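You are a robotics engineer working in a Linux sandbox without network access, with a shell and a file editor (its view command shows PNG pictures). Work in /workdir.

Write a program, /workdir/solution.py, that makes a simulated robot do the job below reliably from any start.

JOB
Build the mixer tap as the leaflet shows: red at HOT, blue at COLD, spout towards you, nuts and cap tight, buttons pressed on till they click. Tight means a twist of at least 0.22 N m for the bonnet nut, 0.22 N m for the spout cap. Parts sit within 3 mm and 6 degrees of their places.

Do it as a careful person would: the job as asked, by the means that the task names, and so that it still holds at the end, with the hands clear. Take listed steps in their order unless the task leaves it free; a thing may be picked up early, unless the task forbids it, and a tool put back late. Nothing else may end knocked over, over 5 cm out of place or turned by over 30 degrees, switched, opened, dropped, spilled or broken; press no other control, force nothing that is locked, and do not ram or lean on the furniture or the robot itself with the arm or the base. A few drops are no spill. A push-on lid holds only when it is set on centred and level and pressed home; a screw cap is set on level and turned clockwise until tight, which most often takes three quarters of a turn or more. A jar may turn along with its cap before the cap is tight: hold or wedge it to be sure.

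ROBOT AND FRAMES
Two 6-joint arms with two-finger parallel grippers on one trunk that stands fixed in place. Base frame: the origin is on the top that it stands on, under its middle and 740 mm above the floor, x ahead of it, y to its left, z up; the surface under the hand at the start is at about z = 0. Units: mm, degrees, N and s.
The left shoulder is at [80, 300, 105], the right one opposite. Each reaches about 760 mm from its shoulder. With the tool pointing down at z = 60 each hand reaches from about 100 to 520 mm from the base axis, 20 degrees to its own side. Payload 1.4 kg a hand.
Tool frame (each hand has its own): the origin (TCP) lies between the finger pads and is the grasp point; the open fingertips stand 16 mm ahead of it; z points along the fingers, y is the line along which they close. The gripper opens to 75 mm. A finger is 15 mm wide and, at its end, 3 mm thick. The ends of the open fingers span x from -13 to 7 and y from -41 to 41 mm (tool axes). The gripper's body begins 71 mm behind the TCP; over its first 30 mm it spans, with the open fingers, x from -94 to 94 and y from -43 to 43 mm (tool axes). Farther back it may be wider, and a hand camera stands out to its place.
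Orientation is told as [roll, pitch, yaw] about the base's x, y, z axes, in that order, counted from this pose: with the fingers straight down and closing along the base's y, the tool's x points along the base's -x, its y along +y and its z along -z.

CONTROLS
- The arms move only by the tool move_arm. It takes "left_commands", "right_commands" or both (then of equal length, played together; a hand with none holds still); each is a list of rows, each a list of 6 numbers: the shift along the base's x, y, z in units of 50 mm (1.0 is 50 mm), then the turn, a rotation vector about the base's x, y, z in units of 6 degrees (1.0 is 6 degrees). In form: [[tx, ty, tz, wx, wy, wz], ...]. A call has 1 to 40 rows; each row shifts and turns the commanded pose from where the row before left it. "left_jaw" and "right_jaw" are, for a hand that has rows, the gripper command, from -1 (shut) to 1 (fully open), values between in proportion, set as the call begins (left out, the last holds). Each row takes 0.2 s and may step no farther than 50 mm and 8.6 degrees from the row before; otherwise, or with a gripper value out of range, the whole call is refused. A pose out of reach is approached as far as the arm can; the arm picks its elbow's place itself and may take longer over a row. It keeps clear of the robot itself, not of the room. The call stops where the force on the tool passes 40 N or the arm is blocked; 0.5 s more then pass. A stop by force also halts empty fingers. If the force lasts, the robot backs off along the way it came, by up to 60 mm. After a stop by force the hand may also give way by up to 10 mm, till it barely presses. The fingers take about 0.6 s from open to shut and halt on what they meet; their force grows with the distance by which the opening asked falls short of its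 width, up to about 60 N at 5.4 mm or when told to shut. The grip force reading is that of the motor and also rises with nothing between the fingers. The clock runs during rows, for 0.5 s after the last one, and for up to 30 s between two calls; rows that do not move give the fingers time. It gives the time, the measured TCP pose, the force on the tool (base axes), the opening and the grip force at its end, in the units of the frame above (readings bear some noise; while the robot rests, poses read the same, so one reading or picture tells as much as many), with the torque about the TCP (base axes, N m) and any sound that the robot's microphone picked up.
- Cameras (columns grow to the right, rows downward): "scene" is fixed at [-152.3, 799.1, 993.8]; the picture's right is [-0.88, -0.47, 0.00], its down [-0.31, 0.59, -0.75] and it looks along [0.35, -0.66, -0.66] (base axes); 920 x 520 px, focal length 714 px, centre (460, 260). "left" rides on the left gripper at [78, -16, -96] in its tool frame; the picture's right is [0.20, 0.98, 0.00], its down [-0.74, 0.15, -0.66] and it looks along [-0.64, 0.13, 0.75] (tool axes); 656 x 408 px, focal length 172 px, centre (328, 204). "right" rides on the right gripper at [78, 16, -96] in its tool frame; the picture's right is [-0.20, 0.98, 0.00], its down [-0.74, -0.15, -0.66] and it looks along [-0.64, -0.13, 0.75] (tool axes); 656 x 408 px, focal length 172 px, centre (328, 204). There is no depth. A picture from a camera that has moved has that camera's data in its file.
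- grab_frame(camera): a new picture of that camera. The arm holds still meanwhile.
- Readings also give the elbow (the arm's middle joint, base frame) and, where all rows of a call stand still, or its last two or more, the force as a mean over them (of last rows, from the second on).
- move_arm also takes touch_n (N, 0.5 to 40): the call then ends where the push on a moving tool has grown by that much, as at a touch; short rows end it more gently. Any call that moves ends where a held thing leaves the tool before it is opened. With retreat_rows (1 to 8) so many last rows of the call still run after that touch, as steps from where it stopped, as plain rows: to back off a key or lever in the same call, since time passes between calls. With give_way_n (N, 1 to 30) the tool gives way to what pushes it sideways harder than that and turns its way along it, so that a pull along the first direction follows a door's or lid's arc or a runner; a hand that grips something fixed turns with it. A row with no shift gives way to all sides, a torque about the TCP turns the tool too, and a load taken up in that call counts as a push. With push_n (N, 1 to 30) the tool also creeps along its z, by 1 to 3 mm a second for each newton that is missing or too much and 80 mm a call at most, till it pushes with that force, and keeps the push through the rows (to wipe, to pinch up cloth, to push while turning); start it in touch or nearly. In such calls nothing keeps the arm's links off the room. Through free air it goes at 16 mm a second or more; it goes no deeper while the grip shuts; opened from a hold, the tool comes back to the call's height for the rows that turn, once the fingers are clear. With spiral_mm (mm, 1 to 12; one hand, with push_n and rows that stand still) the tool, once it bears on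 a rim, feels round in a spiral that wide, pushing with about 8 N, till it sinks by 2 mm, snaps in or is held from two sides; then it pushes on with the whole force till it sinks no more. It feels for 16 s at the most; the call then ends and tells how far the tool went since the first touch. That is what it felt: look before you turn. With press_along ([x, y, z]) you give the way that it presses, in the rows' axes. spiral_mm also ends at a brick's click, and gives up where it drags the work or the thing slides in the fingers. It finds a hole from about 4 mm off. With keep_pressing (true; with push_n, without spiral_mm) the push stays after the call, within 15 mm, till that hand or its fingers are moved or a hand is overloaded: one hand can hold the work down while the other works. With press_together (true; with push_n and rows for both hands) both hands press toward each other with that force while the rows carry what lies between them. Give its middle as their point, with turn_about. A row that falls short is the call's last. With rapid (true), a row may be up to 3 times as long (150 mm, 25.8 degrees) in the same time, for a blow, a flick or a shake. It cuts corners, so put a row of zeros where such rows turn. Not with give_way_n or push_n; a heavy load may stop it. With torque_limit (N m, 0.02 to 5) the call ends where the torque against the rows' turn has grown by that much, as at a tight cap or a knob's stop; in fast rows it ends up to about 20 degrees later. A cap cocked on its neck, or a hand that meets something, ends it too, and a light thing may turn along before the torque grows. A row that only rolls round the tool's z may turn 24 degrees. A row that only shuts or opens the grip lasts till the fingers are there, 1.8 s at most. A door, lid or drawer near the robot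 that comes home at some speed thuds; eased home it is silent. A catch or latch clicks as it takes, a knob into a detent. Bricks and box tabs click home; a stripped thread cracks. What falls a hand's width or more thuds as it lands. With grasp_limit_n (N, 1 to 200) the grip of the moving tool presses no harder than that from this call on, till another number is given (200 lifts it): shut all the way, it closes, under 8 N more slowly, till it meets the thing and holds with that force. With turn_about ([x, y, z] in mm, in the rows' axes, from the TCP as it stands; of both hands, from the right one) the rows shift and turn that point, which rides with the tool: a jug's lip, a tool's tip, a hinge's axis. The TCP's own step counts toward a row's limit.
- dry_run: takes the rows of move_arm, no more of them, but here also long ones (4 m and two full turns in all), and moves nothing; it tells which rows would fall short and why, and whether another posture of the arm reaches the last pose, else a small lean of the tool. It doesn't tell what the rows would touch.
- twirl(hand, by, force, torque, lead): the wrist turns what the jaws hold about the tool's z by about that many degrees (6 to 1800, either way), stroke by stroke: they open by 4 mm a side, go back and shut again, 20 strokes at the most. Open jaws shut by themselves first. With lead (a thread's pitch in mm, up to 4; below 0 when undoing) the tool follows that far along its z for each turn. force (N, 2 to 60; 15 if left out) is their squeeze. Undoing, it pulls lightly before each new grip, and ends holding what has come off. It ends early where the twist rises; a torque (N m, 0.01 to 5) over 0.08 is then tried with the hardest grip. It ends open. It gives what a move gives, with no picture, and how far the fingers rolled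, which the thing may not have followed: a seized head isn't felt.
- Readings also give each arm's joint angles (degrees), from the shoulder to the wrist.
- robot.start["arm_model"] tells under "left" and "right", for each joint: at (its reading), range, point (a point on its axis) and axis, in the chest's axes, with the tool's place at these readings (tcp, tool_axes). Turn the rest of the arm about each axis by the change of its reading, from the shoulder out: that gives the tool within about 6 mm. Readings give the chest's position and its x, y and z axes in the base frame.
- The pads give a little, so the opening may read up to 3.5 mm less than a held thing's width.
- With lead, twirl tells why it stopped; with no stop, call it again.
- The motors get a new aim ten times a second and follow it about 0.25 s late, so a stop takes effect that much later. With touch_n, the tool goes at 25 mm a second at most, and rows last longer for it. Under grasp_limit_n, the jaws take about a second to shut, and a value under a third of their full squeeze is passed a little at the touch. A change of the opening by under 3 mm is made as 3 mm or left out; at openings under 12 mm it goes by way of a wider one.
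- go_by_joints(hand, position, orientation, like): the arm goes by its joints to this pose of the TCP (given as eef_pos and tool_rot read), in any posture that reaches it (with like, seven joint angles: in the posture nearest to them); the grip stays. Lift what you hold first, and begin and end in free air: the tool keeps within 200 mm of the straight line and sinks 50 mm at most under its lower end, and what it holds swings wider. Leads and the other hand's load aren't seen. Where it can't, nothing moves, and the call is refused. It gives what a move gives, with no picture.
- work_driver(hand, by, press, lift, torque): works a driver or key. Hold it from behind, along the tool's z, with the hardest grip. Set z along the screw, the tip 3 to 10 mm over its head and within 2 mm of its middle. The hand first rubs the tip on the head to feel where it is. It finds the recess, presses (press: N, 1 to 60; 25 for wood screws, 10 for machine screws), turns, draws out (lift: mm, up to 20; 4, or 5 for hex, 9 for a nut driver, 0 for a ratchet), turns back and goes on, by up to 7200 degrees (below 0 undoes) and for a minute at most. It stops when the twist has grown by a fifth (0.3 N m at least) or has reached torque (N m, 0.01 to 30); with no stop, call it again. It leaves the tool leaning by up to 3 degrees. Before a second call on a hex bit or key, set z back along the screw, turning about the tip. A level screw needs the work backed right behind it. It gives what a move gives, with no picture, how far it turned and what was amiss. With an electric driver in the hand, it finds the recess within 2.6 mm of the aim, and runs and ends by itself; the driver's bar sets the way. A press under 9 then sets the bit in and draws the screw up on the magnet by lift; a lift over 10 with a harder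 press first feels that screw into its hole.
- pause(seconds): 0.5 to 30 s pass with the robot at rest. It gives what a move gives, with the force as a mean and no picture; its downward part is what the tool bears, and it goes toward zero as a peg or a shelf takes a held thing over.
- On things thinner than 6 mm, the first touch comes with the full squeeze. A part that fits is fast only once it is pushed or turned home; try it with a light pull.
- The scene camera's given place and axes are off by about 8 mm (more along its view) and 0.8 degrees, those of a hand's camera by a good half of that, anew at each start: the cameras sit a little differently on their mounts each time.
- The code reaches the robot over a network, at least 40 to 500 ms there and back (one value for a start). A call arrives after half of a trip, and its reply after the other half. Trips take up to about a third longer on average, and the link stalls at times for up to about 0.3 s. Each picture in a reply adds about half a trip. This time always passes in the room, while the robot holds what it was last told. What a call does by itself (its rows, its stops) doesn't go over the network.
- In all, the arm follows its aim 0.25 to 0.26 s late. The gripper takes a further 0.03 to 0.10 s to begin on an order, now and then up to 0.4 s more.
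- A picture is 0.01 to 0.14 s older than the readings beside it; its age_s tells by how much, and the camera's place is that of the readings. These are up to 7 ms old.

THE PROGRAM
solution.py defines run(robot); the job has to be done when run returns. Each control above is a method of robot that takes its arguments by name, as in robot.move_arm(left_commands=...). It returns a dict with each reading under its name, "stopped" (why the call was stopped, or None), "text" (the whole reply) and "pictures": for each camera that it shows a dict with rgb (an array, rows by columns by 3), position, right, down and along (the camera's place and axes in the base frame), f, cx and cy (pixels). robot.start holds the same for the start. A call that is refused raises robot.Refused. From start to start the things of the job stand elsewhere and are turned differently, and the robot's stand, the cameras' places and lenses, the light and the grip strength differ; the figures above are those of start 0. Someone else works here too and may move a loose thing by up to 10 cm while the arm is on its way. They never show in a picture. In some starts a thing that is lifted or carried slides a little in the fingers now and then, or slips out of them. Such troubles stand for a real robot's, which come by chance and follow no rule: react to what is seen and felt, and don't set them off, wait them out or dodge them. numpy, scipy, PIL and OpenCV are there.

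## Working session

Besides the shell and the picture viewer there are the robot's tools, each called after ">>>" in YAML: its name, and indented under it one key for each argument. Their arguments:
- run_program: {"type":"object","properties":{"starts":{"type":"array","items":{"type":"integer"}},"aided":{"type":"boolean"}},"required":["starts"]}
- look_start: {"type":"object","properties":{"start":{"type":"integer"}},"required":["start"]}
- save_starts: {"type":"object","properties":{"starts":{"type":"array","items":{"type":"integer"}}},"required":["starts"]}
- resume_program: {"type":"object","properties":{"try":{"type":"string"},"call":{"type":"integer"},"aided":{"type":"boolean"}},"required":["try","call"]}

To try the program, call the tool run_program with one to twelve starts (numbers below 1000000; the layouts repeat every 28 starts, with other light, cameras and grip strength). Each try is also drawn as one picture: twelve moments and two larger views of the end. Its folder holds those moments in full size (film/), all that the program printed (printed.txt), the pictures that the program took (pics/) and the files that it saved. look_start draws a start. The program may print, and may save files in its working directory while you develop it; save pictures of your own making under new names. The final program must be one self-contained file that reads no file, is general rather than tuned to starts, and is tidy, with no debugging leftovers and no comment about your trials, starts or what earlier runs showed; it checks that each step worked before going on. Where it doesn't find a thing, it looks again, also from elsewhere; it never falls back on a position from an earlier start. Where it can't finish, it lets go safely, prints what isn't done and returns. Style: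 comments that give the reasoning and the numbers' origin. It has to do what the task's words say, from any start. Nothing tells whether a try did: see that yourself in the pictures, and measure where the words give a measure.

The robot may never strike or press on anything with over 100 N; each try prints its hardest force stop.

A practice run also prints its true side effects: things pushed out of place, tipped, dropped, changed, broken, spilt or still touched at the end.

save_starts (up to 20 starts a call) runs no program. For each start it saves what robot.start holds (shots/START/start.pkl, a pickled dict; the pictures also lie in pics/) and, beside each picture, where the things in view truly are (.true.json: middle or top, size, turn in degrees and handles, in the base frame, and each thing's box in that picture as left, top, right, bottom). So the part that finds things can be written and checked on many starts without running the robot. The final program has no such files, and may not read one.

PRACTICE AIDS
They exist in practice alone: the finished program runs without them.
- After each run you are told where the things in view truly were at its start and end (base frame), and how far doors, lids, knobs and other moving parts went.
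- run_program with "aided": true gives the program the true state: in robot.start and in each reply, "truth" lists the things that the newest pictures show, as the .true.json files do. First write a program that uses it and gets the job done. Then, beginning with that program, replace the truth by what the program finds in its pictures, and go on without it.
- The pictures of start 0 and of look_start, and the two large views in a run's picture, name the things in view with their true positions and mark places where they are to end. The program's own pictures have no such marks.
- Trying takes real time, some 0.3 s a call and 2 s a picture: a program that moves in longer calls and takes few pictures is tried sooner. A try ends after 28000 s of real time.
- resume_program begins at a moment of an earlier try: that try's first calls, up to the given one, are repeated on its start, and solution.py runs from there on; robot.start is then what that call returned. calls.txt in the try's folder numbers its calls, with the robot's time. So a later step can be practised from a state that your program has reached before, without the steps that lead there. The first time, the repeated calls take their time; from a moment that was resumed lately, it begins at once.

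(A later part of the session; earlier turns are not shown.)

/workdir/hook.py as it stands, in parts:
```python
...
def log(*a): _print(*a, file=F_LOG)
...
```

>>> run_program:
  starts: [1,3,12,17]

```text
start 1: the program ran to its end; ended at 1260 s after 660 calls; force stops 0; side effects: none; picture: runs/011_start1/film.png
truly, at the start (base frame, mm): base plate middle [318.0, 114.0, 17.0], turned 0.0 degrees; deck cover middle [315.0, 19.0, 8.0], turned 8.0 degrees; valve seat middle [172.0, -108.0, 5.0], turned -110.0 degrees; hot cartridge middle [211.0, 229.0, 39.0], turned -99.0 degrees; bell cover middle [426.0, -231.0, 17.0], turned -81.0 degrees; tap knob middle [393.0, 181.0, 12.0], turned -92.0 degrees; bearing ring middle [157.0, -196.0, 4.0], turned -58.0 degrees; valve seat middle [233.0, -123.0, 5.0], turned -88.0 degrees; cold cartridge middle [309.0, 214.0, 39.0], turned -99.0 degrees; bell cover middle [420.0, -318.0, 17.0], turned -82.0 degrees; tap knob middle [525.0, 136.0, 12.0], turned -109.0 degrees; bearing ring middle [179.0, -360.0, 4.0], turned -92.0 degrees; spout middle [423.0, -414.0, 40.0], turned -80.0 degrees; bonnet nut middle [447.0, -79.0, 7.0], turned -121.0 degrees; hot button middle [238.0, -170.0, 6.0], turned -89.0 degrees; bonnet nut middle [414.0, -154.0, 7.0], turned -65.0 degrees
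truly, at the end (base frame, mm): base plate middle [323.0, -190.0, 33.0], turned 90.0 degrees; deck cover middle [322.0, -190.0, 43.0], turned 90.0 degrees; bell cover middle [323.0, -290.0, 68.0], turned -109.0 degrees; tap knob middle [323.0, -90.0, 96.0], turned -111.0 degrees; bearing ring middle [157.0, -196.0, 4.0], turned -58.0 degrees; bell cover middle [322.0, -90.0, 68.0], turned -67.0 degrees; tap knob middle [322.0, -290.0, 96.0], turned 94.0 degrees; bearing ring middle [323.0, -190.0, 55.0], turned -2.0 degrees; diverter middle [323.0, -190.0, 95.0], turned -129.0 degrees; spout middle [250.0, -190.0, 88.0], turned -90.0 degrees; hot button middle [323.0, -90.0, 114.0], turned -149.0 degrees; cold button middle [323.0, -290.0, 114.0], turned 177.0 degrees; spout cap middle [207.0, -427.0, 11.0], turned -111.0 degrees; buffer middle [278.0, 310.0, 21.0], turned 0.0 degrees; fridge door middle [328.0, 560.0, 46.0], turned -90.0 degrees; drilled block middle [262.0, 222.0, 8.0], turned -99.0 degrees
Trouble: the cold cartridge is not where it was.
Trouble: the cold cartridge is not where it was.
Trouble: the cold cartridge sticks on its post.
Trouble: the tap knob is not where it was.
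Trouble: neither hand can take the bearing ring.
Trouble: neither hand can take the bearing ring.
Trouble: neither hand can take the bearing ring.
Trouble: neither hand can take the bearing ring.
Trouble: neither hand can take the bearing ring.

start 3: the program ran to its end; ended at 1080 s after 564 calls; force stops 0; side effects: none; picture: runs/011_start3/film.png
truly, at the start (base frame, mm): base plate middle [339.0, 107.0, 17.0], turned 0.0 degrees; deck cover middle [282.0, 23.0, 8.0], turned 5.0 degrees; valve seat middle [175.0, -45.0, 5.0], turned -88.0 degrees; hot cartridge middle [213.0, 229.0, 39.0], turned -96.0 degrees; bell cover middle [423.0, -228.0, 17.0], turned -88.0 degrees; tap knob middle [378.0, 180.0, 12.0], turned -93.0 degrees; bearing ring middle [158.0, -227.0, 4.0], turned -98.0 degrees; valve seat middle [247.0, -109.0, 5.0], turned -89.0 degrees; cold cartridge middle [312.0, 219.0, 39.0], turned -96.0 degrees; bell cover middle [417.0, -300.0, 17.0], turned -84.0 degrees; tap knob middle [595.0, 165.0, 12.0], turned -65.0 degrees; bearing ring middle [224.0, -315.0, 4.0], turned -117.0 degrees; diverter middle [262.0, 224.0, 21.0], turned -96.0 degrees; spout middle [387.0, -383.0, 40.0], turned -92.0 degrees; bonnet nut middle [453.0, -65.0, 7.0], turned -113.0 degrees; hot button middle [208.0, -130.0, 6.0], turned -65.0 degrees
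truly, at the end (base frame, mm): base plate middle [323.0, -189.0, 33.0], turned 90.0 degrees; deck cover middle [323.0, -190.0, 43.0], turned 90.0 degrees; bell cover middle [323.0, -91.0, 68.0], turned -27.0 degrees; tap knob middle [323.0, -89.0, 96.0], turned -139.0 degrees; bearing ring middle [158.0, -227.0, 4.0], turned -98.0 degrees; bell cover middle [322.0, -290.0, 68.0], turned -53.0 degrees; tap knob middle [323.0, -290.0, 96.0], turned -170.0 degrees; bearing ring middle [224.0, -315.0, 4.0], turned -117.0 degrees; diverter middle [323.0, -190.0, 95.0], turned -139.0 degrees; spout middle [387.0, -383.0, 40.0], turned -92.0 degrees; hot button middle [323.0, -90.0, 114.0], turned -110.0 degrees; cold button middle [323.0, -290.0, 114.0], turned -178.0 degrees; spout cap middle [138.0, -392.0, 11.0], turned -116.0 degrees; buffer middle [278.0, 310.0, 21.0], turned 0.0 degrees; fridge door middle [328.0, 560.0, 46.0], turned -90.0 degrees; wooden stand middle [387.0, -383.0, 17.0], turned -92.0 degrees
Trouble: the tap knob is not where it was.
Trouble: the spout cap is not where it was.
Trouble: the right hand was stopped on its way: out of reach.
Trouble: the right hand was stopped on its way: out of reach.
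Trouble: the right hand was stopped on its way: out of reach.
Trouble: the right hand was stopped on its way: out of reach.

start 12: the program ran to its end; ended at 1065 s after 642 calls; force stops 0; side effects: none; picture: runs/011_start12/film.png
truly, at the start (base frame, mm): base plate middle [343.0, 113.0, 17.0], turned 0.0 degrees; deck cover middle [338.0, 23.0, 8.0], turned 3.0 degrees; valve seat middle [187.0, -94.0, 5.0], turned -66.0 degrees; hot cartridge middle [205.0, 182.0, 39.0], turned -79.0 degrees; bell cover middle [424.0, -214.0, 17.0], turned -73.0 degrees; tap knob middle [376.0, 194.0, 12.0], turned -90.0 degrees; bearing ring middle [171.0, -269.0, 4.0], turned -100.0 degrees; valve seat middle [183.0, -178.0, 5.0], turned -85.0 degrees; cold cartridge middle [303.0, 201.0, 39.0], turned -79.0 degrees; bell cover middle [418.0, -312.0, 17.0], turned -95.0 degrees; tap knob middle [549.0, 163.0, 12.0], turned -86.0 degrees; bearing ring middle [205.0, -350.0, 4.0], turned -84.0 degrees; diverter middle [254.0, 192.0, 21.0], turned -79.0 degrees; spout middle [468.0, -411.0, 40.0], turned -100.0 degrees; bonnet nut middle [435.0, -58.0, 7.0], turned -100.0 degrees; hot button middle [233.0, -90.0, 6.0], turned -97.0 degrees
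truly, at the end (base frame, mm): base plate middle [323.0, -190.0, 33.0], turned 90.0 degrees; deck cover middle [323.0, -191.0, 43.0], turned 90.0 degrees; bell cover middle [323.0, -90.0, 68.0], turned -59.0 degrees; tap knob middle [323.0, -91.0, 96.0], turned -105.0 degrees; bearing ring middle [171.0, -269.0, 4.0], turned -100.0 degrees; bell cover middle [323.0, -291.0, 68.0], turned -125.0 degrees; tap knob middle [323.0, -290.0, 96.0], turned 166.0 degrees; bearing ring middle [205.0, -350.0, 4.0], turned -84.0 degrees; diverter middle [323.0, -190.0, 95.0], turned -111.0 degrees; spout middle [468.0, -411.0, 40.0], turned -100.0 degrees; hot button middle [323.0, -90.0, 114.0], turned -145.0 degrees; cold button middle [323.0, -290.0, 114.0], turned -167.0 degrees; spout cap middle [263.0, -418.0, 11.0], turned -121.0 degrees; buffer middle [278.0, 310.0, 21.0], turned 0.0 degrees; wooden stand middle [468.0, -411.0, 17.0], turned -100.0 degrees; fridge door middle [328.0, 560.0, 46.0], turned -90.0 degrees
Trouble: the cold cartridge sticks on its post.
Trouble: the spout cap is not where it was.
Trouble: a wall is in the right hand's way.
Trouble: a wall is in the right hand's way.
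Trouble: a wall is in the right hand's way.
Trouble: a wall is in the right hand's way.

start 17: the program ran to its end; ended at 1063 s after 582 calls; force stops 1, the hardest at 40 N; side effects: none; picture: runs/011_start17/film.png
truly, at the start (base frame, mm): base plate middle [343.0, 113.0, 17.0], turned 0.0 degrees; deck cover middle [306.0, 36.0, 8.0], turned 1.0 degrees; valve seat middle [155.0, -153.0, 5.0], turned -88.0 degrees; hot cartridge middle [236.0, 181.0, 39.0], turned -80.0 degrees; bell cover middle [450.0, -234.0, 17.0], turned -81.0 degrees; tap knob middle [402.0, 212.0, 12.0], turned -86.0 degrees; bearing ring middle [171.0, -206.0, 4.0], turned -108.0 degrees; valve seat middle [248.0, -104.0, 5.0], turned -75.0 degrees; cold cartridge middle [334.0, 198.0, 39.0], turned -80.0 degrees; bell cover middle [438.0, -310.0, 17.0], turned -90.0 degrees; tap knob middle [533.0, 173.0, 12.0], turned -69.0 degrees; bearing ring middle [234.0, -322.0, 4.0], turned -88.0 degrees; diverter middle [285.0, 190.0, 21.0], turned -80.0 degrees; spout middle [394.0, -407.0, 40.0], turned -72.0 degrees; bonnet nut middle [427.0, -69.0, 7.0], turned -99.0 degrees; hot button middle [251.0, -256.0, 6.0], turned -82.0 degrees
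truly, at the end (base frame, mm): base plate middle [323.0, -190.0, 33.0], turned 90.0 degrees; deck cover middle [323.0, -191.0, 43.0], turned 90.0 degrees; bell cover middle [322.0, -290.0, 68.0], turned -156.0 degrees; tap knob middle [323.0, -89.0, 96.0], turned -101.0 degrees; bearing ring middle [229.0, -200.0, 4.0], turned -109.0 degrees; bell cover middle [322.0, -90.0, 68.0], turned -30.0 degrees; tap knob middle [323.0, -290.0, 96.0], turned -171.0 degrees; bearing ring middle [323.0, -190.0, 55.0], turned 16.0 degrees; diverter middle [323.0, -190.0, 95.0], turned -110.0 degrees; spout middle [250.0, -194.0, 89.0], turned -87.0 degrees; hot button middle [323.0, -90.0, 114.0], turned -130.0 degrees; cold button middle [323.0, -290.0, 114.0], turned -118.0 degrees; spout cap middle [157.0, -313.0, 11.0], turned -95.0 degrees; buffer middle [278.0, 310.0, 21.0], turned 0.0 degrees; fridge door middle [328.0, 560.0, 46.0], turned -90.0 degrees; wooden stand middle [398.0, -408.0, 17.0], turned -72.0 degrees
Trouble: the bearing ring is not where it was.
Trouble: the right hand was stopped on its way: stopped in row 8 (right hand): the held thing left the tool; the commanded pose is now the measured one.
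Trouble: the bonnet nut is not where it was.
Trouble: the right hand was stopped on its way: stopped in row 11 (right hand): the force on the tool passed its limit at 40 N (the readings are from after the stop); the commanded pose is now the measured one.
Trouble: neither hand can take the bearing ring.
Trouble: neither hand can take the bearing ring.
Trouble: neither hand can take the bearing ring.
Trouble: neither hand can take the bearing ring.
Trouble: neither hand can take the bearing ring.
```

```bash
cd /workdir && cat > lg.sh <<'E'
#!/bin/bash
# lg.sh run_dir step [width] : one step of the log
awk -v a="step $2 " 'f&&index($0,"== ")==1{exit} index($0,"== ")==1&&index($0,a){f=1} f' runs/$1/log.txt | sed -e "s/ (right hand)//; s/'//g; s/  */ /g; s/\[ /[/g; s/ \]/]/g" | cut -c1-${3:-190}
E
./lg.sh 011_start1 5 | grep -v settle | grep -v CAND | head -60; ./lg.sh 011_start1 5 | grep CAND
```

```text
== cold cartridge -100.0 step 5 call 200 real 372s
 PLAN right cold cartridge [309.1 216.6 5.7] [24.7 30. 60. 0.]
 342 #201 r take/travel 19 {right_jaw: -0.15} tcp [-17.2 397.2 93.] F [1.2 2.9 -0.4] w 32.0 g 0.1
 LOOK 78 mount/take cold cartridge sup 0.62 at [-13.7 403.8 5.7] tilt [0. 0.] hd 0.4 sw 0.19 
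 345 #204 r mount/take 6 tcp [-17.5 397.9 58.1] F [0.1 3.3 0.4] w 32.0 g 0.1
 LOOK 79 mount/take cold cartridge sup 0.53 at [-13.8 403.8 5.7] tilt [0. 0.] hd 0.4 sw 0.20 
 351 #208 r mount/take 5 {grasp_limit_n: 40, right_jaw: -1.0} tcp [-16.3 400. 61.1] F [0.6 2.4 5.7] w 8.6 g 41.7
 353 #209 r mount/take 4 tcp [-16.3 400.3 77.3] F [-0.4 -1.8 -1.5] w 8.6 g 41.8 foot [-13.5 405.5 26.1]
 LOOK 80 mount/take cold cartridge sup 0.46 at [-14.1 404.1 26.] tilt [-1. -1.9] hd 0.6 sw 0.20 inhand [23. -0.3 47.4] -29.1 
 359 #211 r insert/travel 25 tcp [-3.8 -100.2 135.4] F [1.1 -0.2 0.9] w 8.6 g 42.1 foot [-0.9 -100.4 82.8]
 LOOK 81 insert/align cold cartridge sup 0.52 at [0.9 -100.5 83.3] tilt [-0. -0.1] hd -60.4 sw 0.20 inhand [23.1 -0.3 47.5] -29.3 {hot cartridge: 0.29}
 LOOK 82 insert/align cold cartridge sup 0.51 at [-0. -99.7 77.1] tilt [-0.2 -0.2] hd -59.6 sw 0.20 inhand [23. -0.4 47.5] -29.1 
 365 #216 r insert/touch 6 {touch_n: 8} tcp [-2.9 -99.8 120.6] F [0.6 0. 0.8] w 8.6 g 42.0 foot [0.2 -100.1 67.9]
 LOOK 83 mount/insert cold cartridge sup 0.56 at [0.6 -99.7 68.2] tilt [-0.3 -0.2] hd -59.6 sw 0.20 inhand [23. -0.4 47.5] -29.0 
 368 #218 r insert/touch 8 {touch_n: 12} tcp [-2.9 -99.2 104.4] F [-3.4 0. 2.6] w 8.6 g 41.6 foot [1.1 -99.3 51.8] stopped in row 7: TOUCH
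 LOOK 84 mount/insert cold cartridge sup 0.5 at [1.3 -99.7 52.1] tilt [-1.2 -0.2] hd -59.6 sw 0.20 inhand [23. -0.4 47.5] -29.0 {base plate: 0.27}
!! Trouble: the cold cartridge sticks on its post.
 373 #220 r set_down/travel 19 tcp [-84.9 187. 66.8] F [-0.7 -0.5 -0.1] w 8.6 g 41.5 foot [-82.3 186.8 14.]
 LOOK 85 recover/set_down cold cartridge sup 0.55 at [-83.5 187.9 12.9] tilt [0.7 -0.3] hd -59.1 sw 0.19 inhand [22.9 -0.4 47.6] -29.0 {base plate: 0.07}
 375 #222 r set_down/touch 6 {touch_n: 6} tcp [-85.9 185.1 56.4] F [-0.5 -1.9 0.4] w 8.6 g 41.8 foot [-82.9 184.6 3.6] stopped in row 4: TOUCH
 377 #223 r set_down/let_go 4 {right_jaw: -0.47} tcp [-85.7 185.6 56.7] F [-0.3 -0.9 0.3] w 19.9 g 0.1
 379 #224 r set_down/withdraw 6 tcp [-85.5 184.8 87.4] F [-0.8 -0.3 -0.9] w 19.9 g 0.0
 LOOK 86 recover/set_down cold cartridge sup 0.7 at [-83. 184.3 -0.1] tilt [0. 0.] hd -59.1 sw 0.17 {base plate: 0.39, diverter: 0.33}
 PLAN right cold cartridge [239. -2.7 -0.1] [7.5 0. 60. 0.]
 383 #226 r take/travel 15 {right_jaw: -0.15} tcp [-83.5 185.8 90.4] F [-0.2 -0.4 -0.1] w 31.6 g 0.1
 LOOK 87 mount/take cold cartridge sup 0.77 at [-83.3 184.4 -0.1] tilt [0. 0.] hd -59.1 sw 0.15 {hot cartridge: 0.4}
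 386 #228 r mount/take 6 tcp [-83.2 183.2 54.5] F [-0.7 0.1 0.7] w 31.6 g 0.0
 LOOK 88 mount/take cold cartridge sup 0.78 at [-83.3 184.5 -0.1] tilt [0. 0.] hd -59.1 sw 0.15 
 392 #232 r mount/take 5 {grasp_limit_n: 40, right_jaw: -1.0} tcp [-82.7 185.1 50.9] F [0.8 -0.1 2.2] w 8.6 g 36.7
 393 #233 r mount/take 4 tcp [-82.8 185. 65.1] F [-0.1 -0.3 -1.8] w 8.6 g 36.5 foot [-82.9 185. 14.6]
 LOOK 89 mount/take cold cartridge sup 0.8 at [-84.3 184.7 14.] tilt [0.7 0.4] hd -58.7 sw 0.14 inhand [0.6 -0.4 50.9] -0.2 
 398 #235 r insert/travel 18 tcp [-0.8 -98.4 135.5] F [-0.2 0.9 -0.3] w 8.6 g 36.7 foot [-1.1 -99. 84.6]
 LOOK 90 insert/align cold cartridge sup 0.86 at [-2. -98.9 85.4] tilt [0.3 -0.] hd -119.5 sw 0.14 inhand [0.8 -0.4 51.1] -0.6 
 LOOK 91 insert/align cold cartridge sup 0.86 at [-0.7 -99.8 77.2] tilt [0.3 0.] hd -119.1 sw 0.14 inhand [0.9 -0.4 51.1] -0.8 
 LOOK 92 insert/align cold cartridge sup 0.86 at [-0.2 -99.4 76.1] tilt [0.2 0.] hd -119.4 sw 0.14 inhand [1. -0.4 51.2] -0.9 
 410 #245 r insert/touch 6 {touch_n: 8} tcp [0.4 -98.9 117.1] F [0.7 -0.1 -0.8] w 8.6 g 35.9 foot [0.1 -99.5 65.9]
 LOOK 93 mount/insert cold cartridge sup 0.82 at [0.5 -99.5 66.] tilt [-0. 0.] hd -119.1 sw 0.14 inhand [1. -0.4 51.2] -0.9 
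 412 #247 r insert/touch 7 {touch_n: 12} tcp [-0.1 -99.2 99.2] F [0. -1.5 2.3] w 8.6 g 35.6 foot [0.3 -99.7 48.] stopped in row 6: TOUCH
 LOOK 94 mount/insert cold cartridge sup 0.76 at [-1. -99.6 48.7] tilt [-2. 0.1] hd -119.1 sw 0.14 inhand [2.7 -0.4 50.9] 0.3 
 415 #249 r mount/let_go 4 {right_jaw: -0.47} tcp [0.6 -99.4 99.3] F [0.7 0.3 0.2] w 19.9 g 0.1
 417 #250 r mount/withdraw 7 tcp [0.5 -99.9 138.9] F [-1.1 -0.6 -0.3] w 19.9 g 0.1
 LOOK 95 do/mount cold cartridge sup 0.9 at [-1.2 -99.5 50.9] tilt [-1.6 0.2] hd -119.1 sw 0.15 
```

```bash
cd /workdir && ls && wc -l src/* && cat src/10_base.py src/20_shapes.py src/25_parts.py
```

```text
ba.pkl
ba.py
build.py
cam0.pkl
cam2.pkl
cr.py
dev.py
ex1.py
ex2.py
ex3.py
ex4.py
ex5.py
ex_head.py
fit2.py
hook.py
kin.py
lg.sh
off1.py
off2.py
off3.py
off4.py
off5.py
off6.py
pics
pnp.py
runs
shots
smoke.py
solution.py
src
start0
t1.py
t2.py
t3.py
t4.py
t5.py
t6.py
util.py
v
vis0.py
  103 src/10_base.py
  149 src/20_shapes.py
  112 src/25_parts.py
  397 src/30_vision.py
  121 src/35_find.py
   69 src/40_room.py
  163 src/50_arm.py
  438 src/60_job.py
 1552 total
"""Builds the mixer tap of the leaflet."""
from functools import cached_property, lru_cache
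from typing import NamedTuple

import cv2
import numpy as np
from scipy.spatial import ConvexHull
from scipy.spatial.transform import Rotation

UP = np.array([0.0, 0.0, 1.0])
RAD = np.pi / 180
TOOL_DOWN = np.diag([-1.0, 1.0, -1.0])  # the tool's axes at roll = pitch = yaw = 0
JOINTS = [0, 1, 3, 4, 5, 6]             # the third of the seven listed joints never moves


class Trouble(Exception):
    """A step did not work; the message says what is amiss."""


def turn(degrees):
    """The matrix of a rotation vector given in degrees."""
    angle = np.linalg.norm(degrees)
    if angle < 1e-9:
        return np.eye(3)
    x, y, z = np.asarray(degrees) / angle
    k = np.array([[0, -z, y], [z, 0, -x], [-y, x, 0]])
    return np.eye(3) + np.sin(angle * RAD) * k + (1 - np.cos(angle * RAD)) * k @ k


def turn_of(matrix):
    return Rotation.from_matrix(matrix).as_rotvec(degrees=True)


def aligning(a, b):
    """The least rotation that takes the direction a to the direction b."""
    axis = np.cross(a, b)
    size = np.linalg.norm(axis)
    angle = np.arctan2(size, np.dot(a, b)) / RAD
    return turn(axis / size * angle if size > 1e-9 else [angle, 0, 0])


def attitude(yaw, lean=0.0):
    """Tool axes: fingers down, leaning about their closing line (tips away from the camera)."""
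    return turn(yaw * UP) @ turn([0, -lean, 0]) @ TOOL_DOWN


def heading(axes):
    """Yaw of a frame's y axis, which for the tool is its closing line."""
    return np.arctan2(-axes[0, 1], axes[1, 1]) / RAD


def wrapped(degrees):
    return (degrees + 180) % 360 - 180


def twists(axes, points):
    """6 x n: the motions (shift at the origin, spin) of one degree about each axis."""
    spin = np.asarray(axes) * RAD
    return np.hstack([np.cross(points, spin), spin]).T


def free_twists(point, axes=np.eye(3)):
    """6 x 6: shifts of 1 mm along the axes, then turns of one degree about them."""
    return np.hstack([np.vstack([axes, np.zeros((3, 3))]), twists(axes.T, point)])


class Chain:
    """The arm as its motors believe it to be (robot.start["arm_model"])."""

    def __init__(self, model, chest):
        self.home = np.array(model["at"])[JOINTS]
        self.limits = np.array(model["range"])[JOINTS]
        self.points = np.array(model["point"])[JOINTS] + chest
        axes = np.array(model["axis"])[JOINTS]
        self.axes = axes / np.linalg.norm(axes, axis=1)[:, None]
        self.tcp = np.array(model["tcp"]) + chest
        self.tool = Rotation.from_matrix(np.array(model["tool_axes"]).T).as_matrix()

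    def forward(self, q):
        """TCP, tool axes, and each joint's axis and a point on it."""
        spin, shift = np.eye(3), np.zeros(3)
        axes, points = np.empty((6, 3)), np.empty((6, 3))
        for i in range(6):
            axes[i], points[i] = spin @ self.axes[i], spin @ self.points[i] + shift
            spin = spin @ turn(self.axes[i] * (q[i] - self.home[i]))
            shift = points[i] - spin @ self.points[i]
        return spin @ self.tcp + shift, spin @ self.tool, axes, points

    def inverse(self, p, R, q):
        """Joint angles for a pose by damped Newton steps from q, and whether they reach it."""
        for _ in range(30):
            at, tool, axes, points = self.forward(q)
            error = np.r_[p - at, 3 * turn_of(R @ tool.T)]  # a degree weighs as 3 mm
            if np.linalg.norm(error) < 0.02:
                return q, True
            jacobian = np.vstack([np.cross(axes, at - points).T * RAD, 3 * axes.T])
            step = np.linalg.solve(jacobian.T @ jacobian + 0.003 * np.eye(6), jacobian.T @ error)
            q = q + step * min(1.0, 25 / np.abs(step).max())
        return q, False

    def margin(self, q):
        """Degrees to the nearest end stop."""
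        return min((q - self.limits[:, 0]).min(), (self.limits[:, 1] - q).min())


# ---------------------------------------------------------------------------- shapes

class Solid:
    """A convex lump that hides what lies behind it and stands in the hand's way."""

    def __init__(self, corners):
        self.corners = np.array(corners, float)
        self.hull = ConvexHull(self.corners)
        self.planes = np.unique(self.hull.equations.round(4), axis=0)
        self.middle = self.corners.mean(0)
        self.radius = np.linalg.norm(self.corners - self.middle, axis=1).max()

    def surface(self, step=7):
        """Points all over the lump, about so many mm apart."""
        points = []
        for triangle in self.corners[self.hull.simplices]:
            n = int(np.ptp(triangle, axis=0).max() / step * 1.5) + 1
            shares = [(i, j, n - i - j) for i in range(n + 1) for j in range(n + 1 - i)]
            points.append(np.array(shares) @ triangle / n)
        points = np.vstack(points)
        kept = np.unique(np.floor(points / step), axis=0, return_index=True)[1]
        return np.vstack([self.corners, points[kept]])

    def hides(self, points, eye, grow):
        """Which lines of sight pass through the lump when it is grown by so many mm each."""
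        rays, aim = eye - points, self.middle - eye
        miss = aim @ aim - (rays @ aim) ** 2 / (rays * rays).sum(1)
        near = np.flatnonzero(miss < (self.radius + 3) ** 2)
        hidden = np.zeros(len(points), bool)
        if len(near):
            normals = self.planes[:, :3].T
            slope = rays[near] @ normals + 1e-9
            cut = (grow[near, None] - self.planes[:, 3] - points[near] @ normals) / slope
            enter = np.where(slope < 0, cut, 0).max(1)
            hidden[near] = np.maximum(enter, 0) < np.where(slope > 0, cut, 1).min(1)
        return hidden


def circle(radius, z, x=0.0, y=0.0, count=16, arc=(0, 360)):
    angles = (arc[0] + (arc[1] - arc[0]) * (np.arange(count) + 0.5) / count) * RAD
    return np.c_[x + radius * np.cos(angles), y + radius * np.sin(angles), np.full(count, z)]


class Shape:
    """A thing's edges, solids and colours in its own frame, z up from its foot.

    Edges of one patch number lie close together, so that a small error of the camera's
    pose shifts them in the picture as one; patch -1 serves only for the last, fine fit."""

    def __init__(self):
        self.marks = np.zeros((0, 7))  # point, tangent and patch of each edge sample
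        self.rods, self.solids, self.skin = [], [], []

    def mark(self, points, tangents, patch):
        rows = np.c_[points, np.broadcast_to(tangents, points.shape), np.full(len(points), patch)]
        self.marks = np.vstack([self.marks, rows])
        return self

    def line(self, a, b, patch=-1, step=5):
        a, b = np.array(a, float), np.array(b, float)
        length = np.linalg.norm(b - a)
        shares = np.linspace(0, 1, max(3, round(length / step)) + 2)[1:-1, None]
        return self.mark(a + (b - a) * shares, (b - a) / length, patch)

    def rim(self, radius, z, x=0.0, y=0.0, patch=0, arc=(0, 360)):
        count = max(4, round((6 + 1.5 * round(radius)) * (arc[1] - arc[0]) / 360))
        points = circle(radius, z, x, y, count, arc)
        return self.mark(points, np.cross(UP, points - (x, y, z)) / radius, patch)

    def rod(self, a, b, radius, end_radius=None, patch=0, outline=True):
        """A cylinder or cone; where its outline lies depends on the eye."""
        a, b = np.array(a, float), np.array(b, float)
        end_radius = end_radius or radius
        if outline:
            self.rods.append((a, b, radius, end_radius, patch))
        ring = circle(1, 0) @ aligning(UP, b - a).T
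        return self.solid(np.vstack([a + radius * ring, b + end_radius * ring]))

    def drum(self, radius, foot, top, top_radius=None, x=0.0, y=0.0, patch=0, outline=True):
        return self.rod((x, y, foot), (x, y, top), radius, top_radius, patch, outline)

    def solid(self, corners):
        self.solids.append(Solid(corners))
        return self

    def box(self, xs, ys, zs):
        return self.solid([(x, y, z) for x in xs for y in ys for z in zs])

    def paint(self, colour, points, weight=1.0):
        """These points have that colour; with a weight below zero, they have not."""
        self.skin += [(colour, np.array(point, float), weight / len(points)) for point in points]
        return self

    @cached_property
    def middle(self):
        return self.marks[:, :3].mean(0)

    @cached_property
    def size(self):
        return np.linalg.norm(self.marks[:, :3] - self.middle, axis=1).mean()

    @cached_property
    def cloud(self):
        return np.vstack([solid.surface(7 if solid.radius < 80 else 12) for solid in self.solids])

    def edges(self, eye):
        """The edge samples as seen from a point of the thing's frame, hidden ones too."""
        found = [self.marks]
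        for a, b, radius, end_radius, patch in self.rods:
            length = np.linalg.norm(b - a)
            axis = (b - a) / length
            level = (eye - a) @ axis
            out = eye - a - level * axis
            gap = np.linalg.norm(out) + 1e-6
            cos = np.clip((radius + (end_radius - radius) * level / length) / gap, -1, 1)
            shares = np.linspace(0, 1, max(2, round(length / 4)) + 2)[1:-1, None]
            for sin in np.sqrt(1 - cos * cos) * np.array([-1, 1]):
                side = (cos * out + sin * np.cross(axis, out)) / gap
                along = b - a + (end_radius - radius) * side
                steady = np.r_[along / np.linalg.norm(along), patch]
                found.append(np.c_[a + radius * side + shares * along,
                                   np.tile(steady, (len(shares), 1))])
        return np.vstack(found)


@lru_cache(None)
def hand_shape(side, opening):
    """The gripper in its tool frame, measured in its own camera's pictures.

    Each finger is a wedge with a straight side towards the camera. The two differ a little,
    and the left gripper is the mirror image of the right one."""
    shape = Shape()
    for sign, (back_low, back_high), shoulder in ((-1, (-11.6, -46.9), (5.1, 24.0, -67.0)),
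                                                  (1, (-15.1, -39.4), (7.0, 25.1, -59.0))):
        def at(x, out, z):
            return x, side * sign * (opening / 2 + out), z
        ridge = [at(7.5, 1.4, 15), at(7.2, 6.7, -13.2), at(6.1, 23.0, -49.1), at(*shoulder)]
        for a, b in zip(ridge, ridge[1:]):
            shape.line(a, b, patch=0 if sign < 0 else 1, step=3)
        shape.line(at(5.7, 0.3, 15.5), at(5.7, 2.3, 15.5), patch=0 if sign < 0 else 1)
        shape.line(at(back_low, 0, 8), at(back_high, 0, -40), patch=0 if sign < 0 else 1)
        back = [at(back_low, 0, 8), at(back_high, 0, -40), at(back_high, 8, -40)]
        tip = [at(x, out, 15.5) for x in (-7, 6.5) for out in (0, 2)]
        shape.solid(tip + back[:1] + ridge[:2] + [at(7, 0, -13), at(-27, 0, -13), at(-27, 4, -13)])
        shape.solid(ridge[1:] + back[1:] + [at(7, 0, -13), at(-27, 0, -13), at(-27, 4, -13),
                                            at(7, 0, -68), at(-70, 0, -68), at(-70, 20, -68)])
    return shape.box((-94, 8), (-46, 46), (-200, -69))


# The parts' dimensions were measured by fitting these edges to calibrated pictures.
BOARD, SIDE_TOP, MIDDLE_TOP, PITCH = F(30.6), F(74.1), F(108.9), 100.0


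def strip(xs, ys, z, counts=(2, 6)):
    return [(x, y, z) for x in np.linspace(*xs, counts[0]) for y in np.linspace(*ys, counts[1])]


def body_shape():
    """The board with its three posts: HOT at +y, the front at -x."""
    shape, wide, long = Shape(), F(41.2), F(148.6)
    shape.box((-wide, wide), (-long, long), (0, BOARD))
    shape.line((wide, -long, BOARD), (wide, long, BOARD), step=10)
    shape.line((-wide, -long, 0), (-wide, long, 0), step=10)
    outer = F(13.5)
    shape.rim(outer, MIDDLE_TOP).rim(F(7.7), MIDDLE_TOP).drum(F(13.1), BOARD, MIDDLE_TOP, patch=-1)
    near, far, inner, outer = F(-40.2), F(-29.2), F(69.9), F(130.4)
    for patch, sign, colour in ((1, 1, "red"), (4, -1, "blue")):
        y = sign * PITCH
        shape.rim(F(14.6), SIDE_TOP, 0, y, patch).rim(F(9.5), SIDE_TOP, 0, y, patch)
        shape.drum(F(14.1), BOARD, SIDE_TOP, y=y, patch=patch)
        label = [(near, sign * inner, BOARD), (far, sign * inner, BOARD),
                 (far, sign * outer, BOARD), (near, sign * outer, BOARD)]
        for a, b in zip(label, label[1:] + label[:1]):
            shape.line(a, b, patch + 1, step=4)
        shape.rim(F(4.4), BOARD, -31, sign * 139, patch + 1).rim(F(4.4), BOARD, 31, sign * 139, patch + 2)
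        shape.line((-wide, sign * long, BOARD), (wide, sign * long, BOARD), patch + 2)
        shape.paint(colour, strip((-38, -32), (sign * 76, sign * 124), BOARD), 0.45)
    return shape.paint("teak", strip((-20, 30), (-55, 55), BOARD), 0.1)


def plate_shape(colour, half, top, rim, holes):
    """A strip with round ends and a hole for each post."""
    shape = Shape()
    for patch, y in enumerate((0, PITCH, -PITCH)):
        shape.rim(holes[patch > 0], top, 0, y, patch)
    for patch, sign in ((1, 1), (2, -1)):
        shape.rim(rim, top, 0, sign * (half - rim), patch, arc=(90 - 90 * sign, 270 - 90 * sign))
        shape.line((sign * rim, -PITCH, top), (sign * rim, PITCH, top))
    shape.solid(np.vstack([circle(rim, z, 0, y) for z in (0, top) for y in (half - rim, rim - half)]))
    shape.paint(colour, [(0, y, top) for y in (0, PITCH, -PITCH)], -0.3)
    shape.paint(colour, strip((-35, 35), (-110, 110), top) + [(0, 138, top), (0, -138, top)], -0.7)
    return shape.paint(colour, strip((-21, 21), (-110, 110), top, (2, 12)))


def round_shape(colour, radius, top, rim, hole=None, foot=True):
    """An upright cylinder whose top face has the radius rim, and perhaps a hole."""
    shape = Shape().rim(rim, top).drum(radius, 0, top - max(0, radius - rim), outline=top > 12)
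    if foot:
        shape.rim(radius, 0)
    if hole:
        shape.rim(hole, top)
    shape.paint(colour, circle(1, top, count=3), -0.3 if hole else 0.3)
    shape.paint(colour, circle(1.3 * radius + 3, top), -1)
    return shape.paint(colour, circle((rim + (hole or 0)) / 2, top, count=10))


def cartridge_shape(colour):
    radius, shoulder = F(9.5), F(27.6)
    shape = Shape().drum(radius, 0, shoulder).rim(radius, 0).rim(F(9.3), shoulder)
    shape.drum(F(4.7), shoulder, 65).rim(F(5.0), F(65.1))
    return shape.paint(colour, circle(7, shoulder, count=10), 1.3).paint("brass", circle(2, 65), 0.3)


def button_shape(colour):
    """A chamfered cap."""
    radius, brim = F(10.0), F(9.0)
    shape = Shape().rim(radius, brim).rim(F(7.1), 12).rim(F(9.7), 0)
    shape.solid(np.vstack([circle(radius, 0), circle(radius, brim), circle(7.2, 12)]))
    return shape.paint(colour, circle(5, 12, count=10)).paint(colour, circle(15, 12), -1)


def spout_shape():
    """The hub stands at the origin; the tube runs along -x, where it is to point."""
    top, radius, tube, reach = F(32.6), F(20.5), F(8.9), F(-152.6)
    shape = Shape().rim(radius, top).rim(F(13.1), top).drum(radius, 0, top)
    path = [(-22, 0, F(17.7)), (-70, 0, F(32.1)), (-120, 0, F(51.6)), (-145, 0, F(54.0))]
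    for a, b, patch in zip(path, path[1:], (0, 1, 2)):
        shape.rod(a, b, tube, patch=patch)
    shape.drum(F(10.9), 28, 41, x=reach, patch=2).rim(F(11.3), F(39.9), x=reach, patch=2, arc=(80, 280))
    shape.paint("pale", [(-50, 0, 33), (-95, 0, 48), (-125, 0, 60), (-140, 0, 60)], 0.4)
    shape.paint("teak", strip((-120, -35), (-20, 20), -2, (6, 2)), 0.4)  # its cradle
    shape.paint("pale", circle(4, top, count=4), -0.5)
    return shape.paint("pale", circle(17, top, count=8), 0.5)


SHAPES = {
    "body": body_shape(),
    "base plate": plate_shape("dark", F(127.6), 5, F(27.2), (F(14.0), F(15.1))),
    "deck cover": plate_shape("pale", F(128.6), 16, F(28.0), (F(14.1), F(15.0))),
    "valve seat": round_shape("dark", F(9.2), 10, F(9.4), F(4.0)),
    "hot cartridge": cartridge_shape("red"),
    "cold cartridge": cartridge_shape("blue"),
    "bonnet nut": round_shape("brass", F(19.3), 14, F(18.5), F(5.8)),
    "bell cover": round_shape("pale", F(26.0), 33, F(21.1), F(7.4)),
    "tap knob": round_shape("white", F(20.7), 24, F(19.5), F(5.7)),
    "hot button": button_shape("red"),
    "cold button": button_shape("blue"),
    "diverter": round_shape("brass", F(7.5), 29, F(7.5)),
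    "bearing ring": round_shape("dark", F(20.4), 8, F(20.6), F(14.0)),
    "spout": spout_shape(),
    "spout cap": round_shape("pale", F(19.8), 22, F(18.0)),
}

# What some parts are laid out on, in the part's frame; it stays behind as an obstacle.
PROPS = {
    "base plate": Shape().box((-21, 21), (-58, 58), (-14, 0)),
    "spout": Shape().box((-172, 23), (-22, 22), (-8, 0)).box((-170, -136), (-19, 19), (0, 28)),
    **dict.fromkeys(("hot cartridge", "cold cartridge", "diverter"), Shape().drum(30, -6, 11)),
}
```

```bash
cd /workdir && cat src/50_arm.py
```

```text
# ---------------------------------------------------------------------------- moving

@lru_cache(None)
def hand_cloud(side, opening):
    camera = Solid([(x, side * y, z) for x in (55, 95) for y in (-8, 40) for z in (-140, -76)])
    return np.vstack([hand_shape(side, opening).cloud, camera.surface(10)])


class Arm(Model):
    """Moves the tool to true poses: the model turns them into the readings to aim for."""
    # Degrees by which friction leaves each joint short of its aim.
    FRICTION = np.array([0.1, 0.1, 0.1, 0.4, 0.5, 0.45])

    def __init__(self, robot, scene, name):
        super().__init__(scene, robot.start, name)
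        self.robot, self.scene = robot, scene
        self.order = self.read  # the pose last commanded; rows are steps from it
        self.in_step = False    # whether that is known exactly: a stop leaves it anywhere near
        self.load = None
        self.reply = robot.start

    def bearing(self, p):
        x, y, _ = p - self.chain.points[0]
        return np.arctan2(y, x) / RAD

    def joints_for(self, p, R, margin=1.0):
        """The joint readings at which the tool truly has this pose; None if out of reach."""
        tilt, shift = self.stand()
        bearing = self.bearing(p)
        seed = np.array([bearing, 20, 75, 65, 90, wrapped(bearing - heading(R))])
        q, reached = self.chain.inverse(tilt.T @ (p - shift), tilt.T @ R, seed)
        q = q - self.bent(q - self.bent(q)[0])[0]
        return q if reached and self.chain.margin(q) > margin and q[2] > 15 else None

    def cloud(self, opening=None):
        """Points of the hand and of what it holds, in the tool frame."""
        points = hand_cloud(self.side, 2 * np.ceil((self.opening if opening is None else opening) / 2))
        if self.load is None:
            return points
        return np.vstack([points, self.load.shape.cloud @ self.load.R.T + self.load.p])

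    def call(self, control, **arguments):
        self.reply = getattr(self.robot, control)(**arguments)
        self.note(self.reply)
        return self.reply

    def send(self, poses, rest=2, opening=None, **options):
        """Commands a list of poses, one a row, then rests for some rows; tells what stopped it."""
        rows, (p, R) = [], self.order
        for next_p, next_R in poses:
            step = np.r_[(next_p - p) / 50, turn_of(next_R @ R.T) / 6]
            count = int(max(np.linalg.norm(step[:3]), np.linalg.norm(step[3:]) * 6 / 8.4) / 0.98) + 1
            rows += [(step / count).tolist()] * count
            p, R = next_p, next_R
        rows += [[0.0] * 6] * rest
        if opening is not None:
            options[self.name + "_jaw"] = float(np.clip(opening / 37.5 - 1, -1, 1))
        for first in range(0, len(rows), 40):
            reply = self.call("move_arm", **{self.name + "_commands": rows[first:first + 40]}, **options)
            if reply["stopped"] or "out of reach" in reply["text"]:
                self.order, self.in_step = self.read, False
                if self.load and self.finger_force < 2:
                    raise Trouble(f"the {self.load.name} slipped out of the fingers")
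                return reply["stopped"] or "out of reach"
        self.order = p, R
        return None

    def follow(self, poses, rest=2, **options):
        """Goes through true poses, leading each joint by its friction."""
        last, orders = self.q, []
        for p, R in poses:
            q = self.joints_for(p, R, margin=-2)
            if q is None:
                raise Trouble(f"the {self.name} hand cannot reach {p.round()}")
            if np.abs(q - last).max() > 1e-6 or not orders:
                lead = self.FRICTION * np.tanh((q - last) / 0.15)
            ordered = np.clip(q + lead, *(self.chain.limits + (0.3, -0.3)).T)
            orders.append(self.chain.forward(ordered)[:2])
            last = q
        return self.send(orders, rest, **options)

    def go(self, poses, **options):
        """Follows poses through free air; where the arm ends up then tells what was commanded."""
        stopped = self.follow(poses, **options)
        if stopped:
            raise Trouble(f"the {self.name} hand was stopped on its way: {stopped}")
        missed = self.q - self.joints_for(*poses[-1], margin=-9)
        ordered = self.chain.inverse(*self.order, self.q)[0]
        self.order = self.chain.forward(ordered + missed * (0.3 if self.in_step else 0.9))[:2]
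        self.in_step = True

    def touch(self, p, R, force):
        """Goes slowly towards a pose until the push on the tool has grown by so many N."""
        stopped = self.follow(self.line(p, R, min(5, np.linalg.norm(p - self.p) / 4 + 0.5)), touch_n=force)
        return stopped is not None

    def feel_in(self):
        """Feels for the hole in a small spiral while pressing straight down."""
        self.call("move_arm", **{self.name + "_commands": [[0] * 6] * 3},
                  push_n=10, spiral_mm=3, press_along=[0, 0, -1])
        self.order, self.in_step = self.read, False

    def settle(self, p, R, within=0.5, tries=3):
        """Corrects the pose until the fingertips are near enough to it."""
        for _ in range(tries):
            off = self.p - p + 12 * (self.R - R)[:, 2]
            if np.linalg.norm(off * (1, 1, 0.6)) < within:
                break
            self.go(self.line(p, R, 15))

    def line(self, p, R, step, start=None):
        """Poses on the straight way to a pose, step mm or a quarter as many degrees apart."""
        p0, R0 = start or (self.p, self.R)
        spin = turn_of(R @ R0.T)
        count = int(max(np.linalg.norm(p - p0), 4 * np.linalg.norm(spin)) / step) + 1
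        return [(p0 + (p - p0) * k / count, turn(spin * k / count) @ R0) for k in range(1, count + 1)]

    def route(self, p, R, obstacles, opening=None):
        """Up, across just above the obstacles, and down to a pose. Where the wrist cannot
        point down at that height, the hand leans outwards."""
        cloud = self.cloud(max(self.opening, opening or 0))
        yaws = [self.bearing(at) + wrapped(heading(axes) - self.bearing(at))
                for at, axes in ((self.p, self.R), (p, R))]
        first, last = turn(-yaws[0] * UP) @ self.R, turn(-yaws[1] * UP) @ R
        spin = turn_of(last @ first.T)
        length = max(np.linalg.norm((p - self.p)[:2]), 4 * abs(yaws[1] - yaws[0]), 4 * np.linalg.norm(spin))
        shares = np.linspace(0, 1, int(length / 14) + 2)
        places = self.p + (p - self.p) * shares[:, None]
        levels = [turn((yaws[0] + (yaws[1] - yaws[0]) * s) * UP) @ turn(spin * s) @ first for s in shares]
        leans = np.zeros(len(shares))
        for _ in range(14):
            axes = [turn(-lean * (turn(self.bearing(at) * UP)[:, 1])) @ level
                    for at, level, lean in zip(places, levels, leans)]
            needs = []
            for at, tool in zip(places, axes):
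                points = cloud @ tool.T + at
                lifts = obstacles.lifts(points)
                # Beside a wall, height is no help: there the widest margin that is kept has to do.
                lift = max([l for l in lifts if l < 200], default=None)
                if lift is None:
                    raise Trouble(f"a wall is in the {self.name} hand's way")
                needs.append(at[2] + max(lift, 12 - points[:, 2].min()))
            needs = cv2.dilate(np.array(needs), np.ones((3, 1))).ravel()
            needs[0], needs[-1] = max(needs[0], self.p[2]), max(needs[-1], p[2])
            tops = np.minimum(np.maximum.accumulate(needs), np.maximum.accumulate(needs[::-1])[::-1])
            poses = [(np.r_[at[:2], top], tool) for at, top, tool in zip(places, tops, axes)]
            short = np.array([self.joints_for(*pose, margin=0.5) is None for pose in poses])
            if not short.any():
                poses = poses[2:-1:2] + poses[-1:] if len(poses) > 2 else poses[-1:]
                rise = self.line(np.r_[self.p[:2], tops[0]], axes[0], 25)
                return rise + rise[-1:] + poses + poses[-1:] + self.line(p, R, 20, poses[-1])
            leans = leans + 4 * short
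            leans = np.max(leans - 3 * np.abs(np.subtract.outer(*[np.arange(len(leans))] * 2)), 1)
        raise Trouble(f"the {self.name} hand finds no way to {p.round()}")

    def look(self):
        view = View(self, self.robot.grab_frame(camera=self.name)["pictures"][self.name])
        nudge = 0.4 * (view.tcp - self.read[0])  # each reading has its own noise, so only in part
        self.bias, self.read = self.bias + nudge, (self.read[0] + nudge, self.read[1])
        self.scene.absorb(view)
        return view
```

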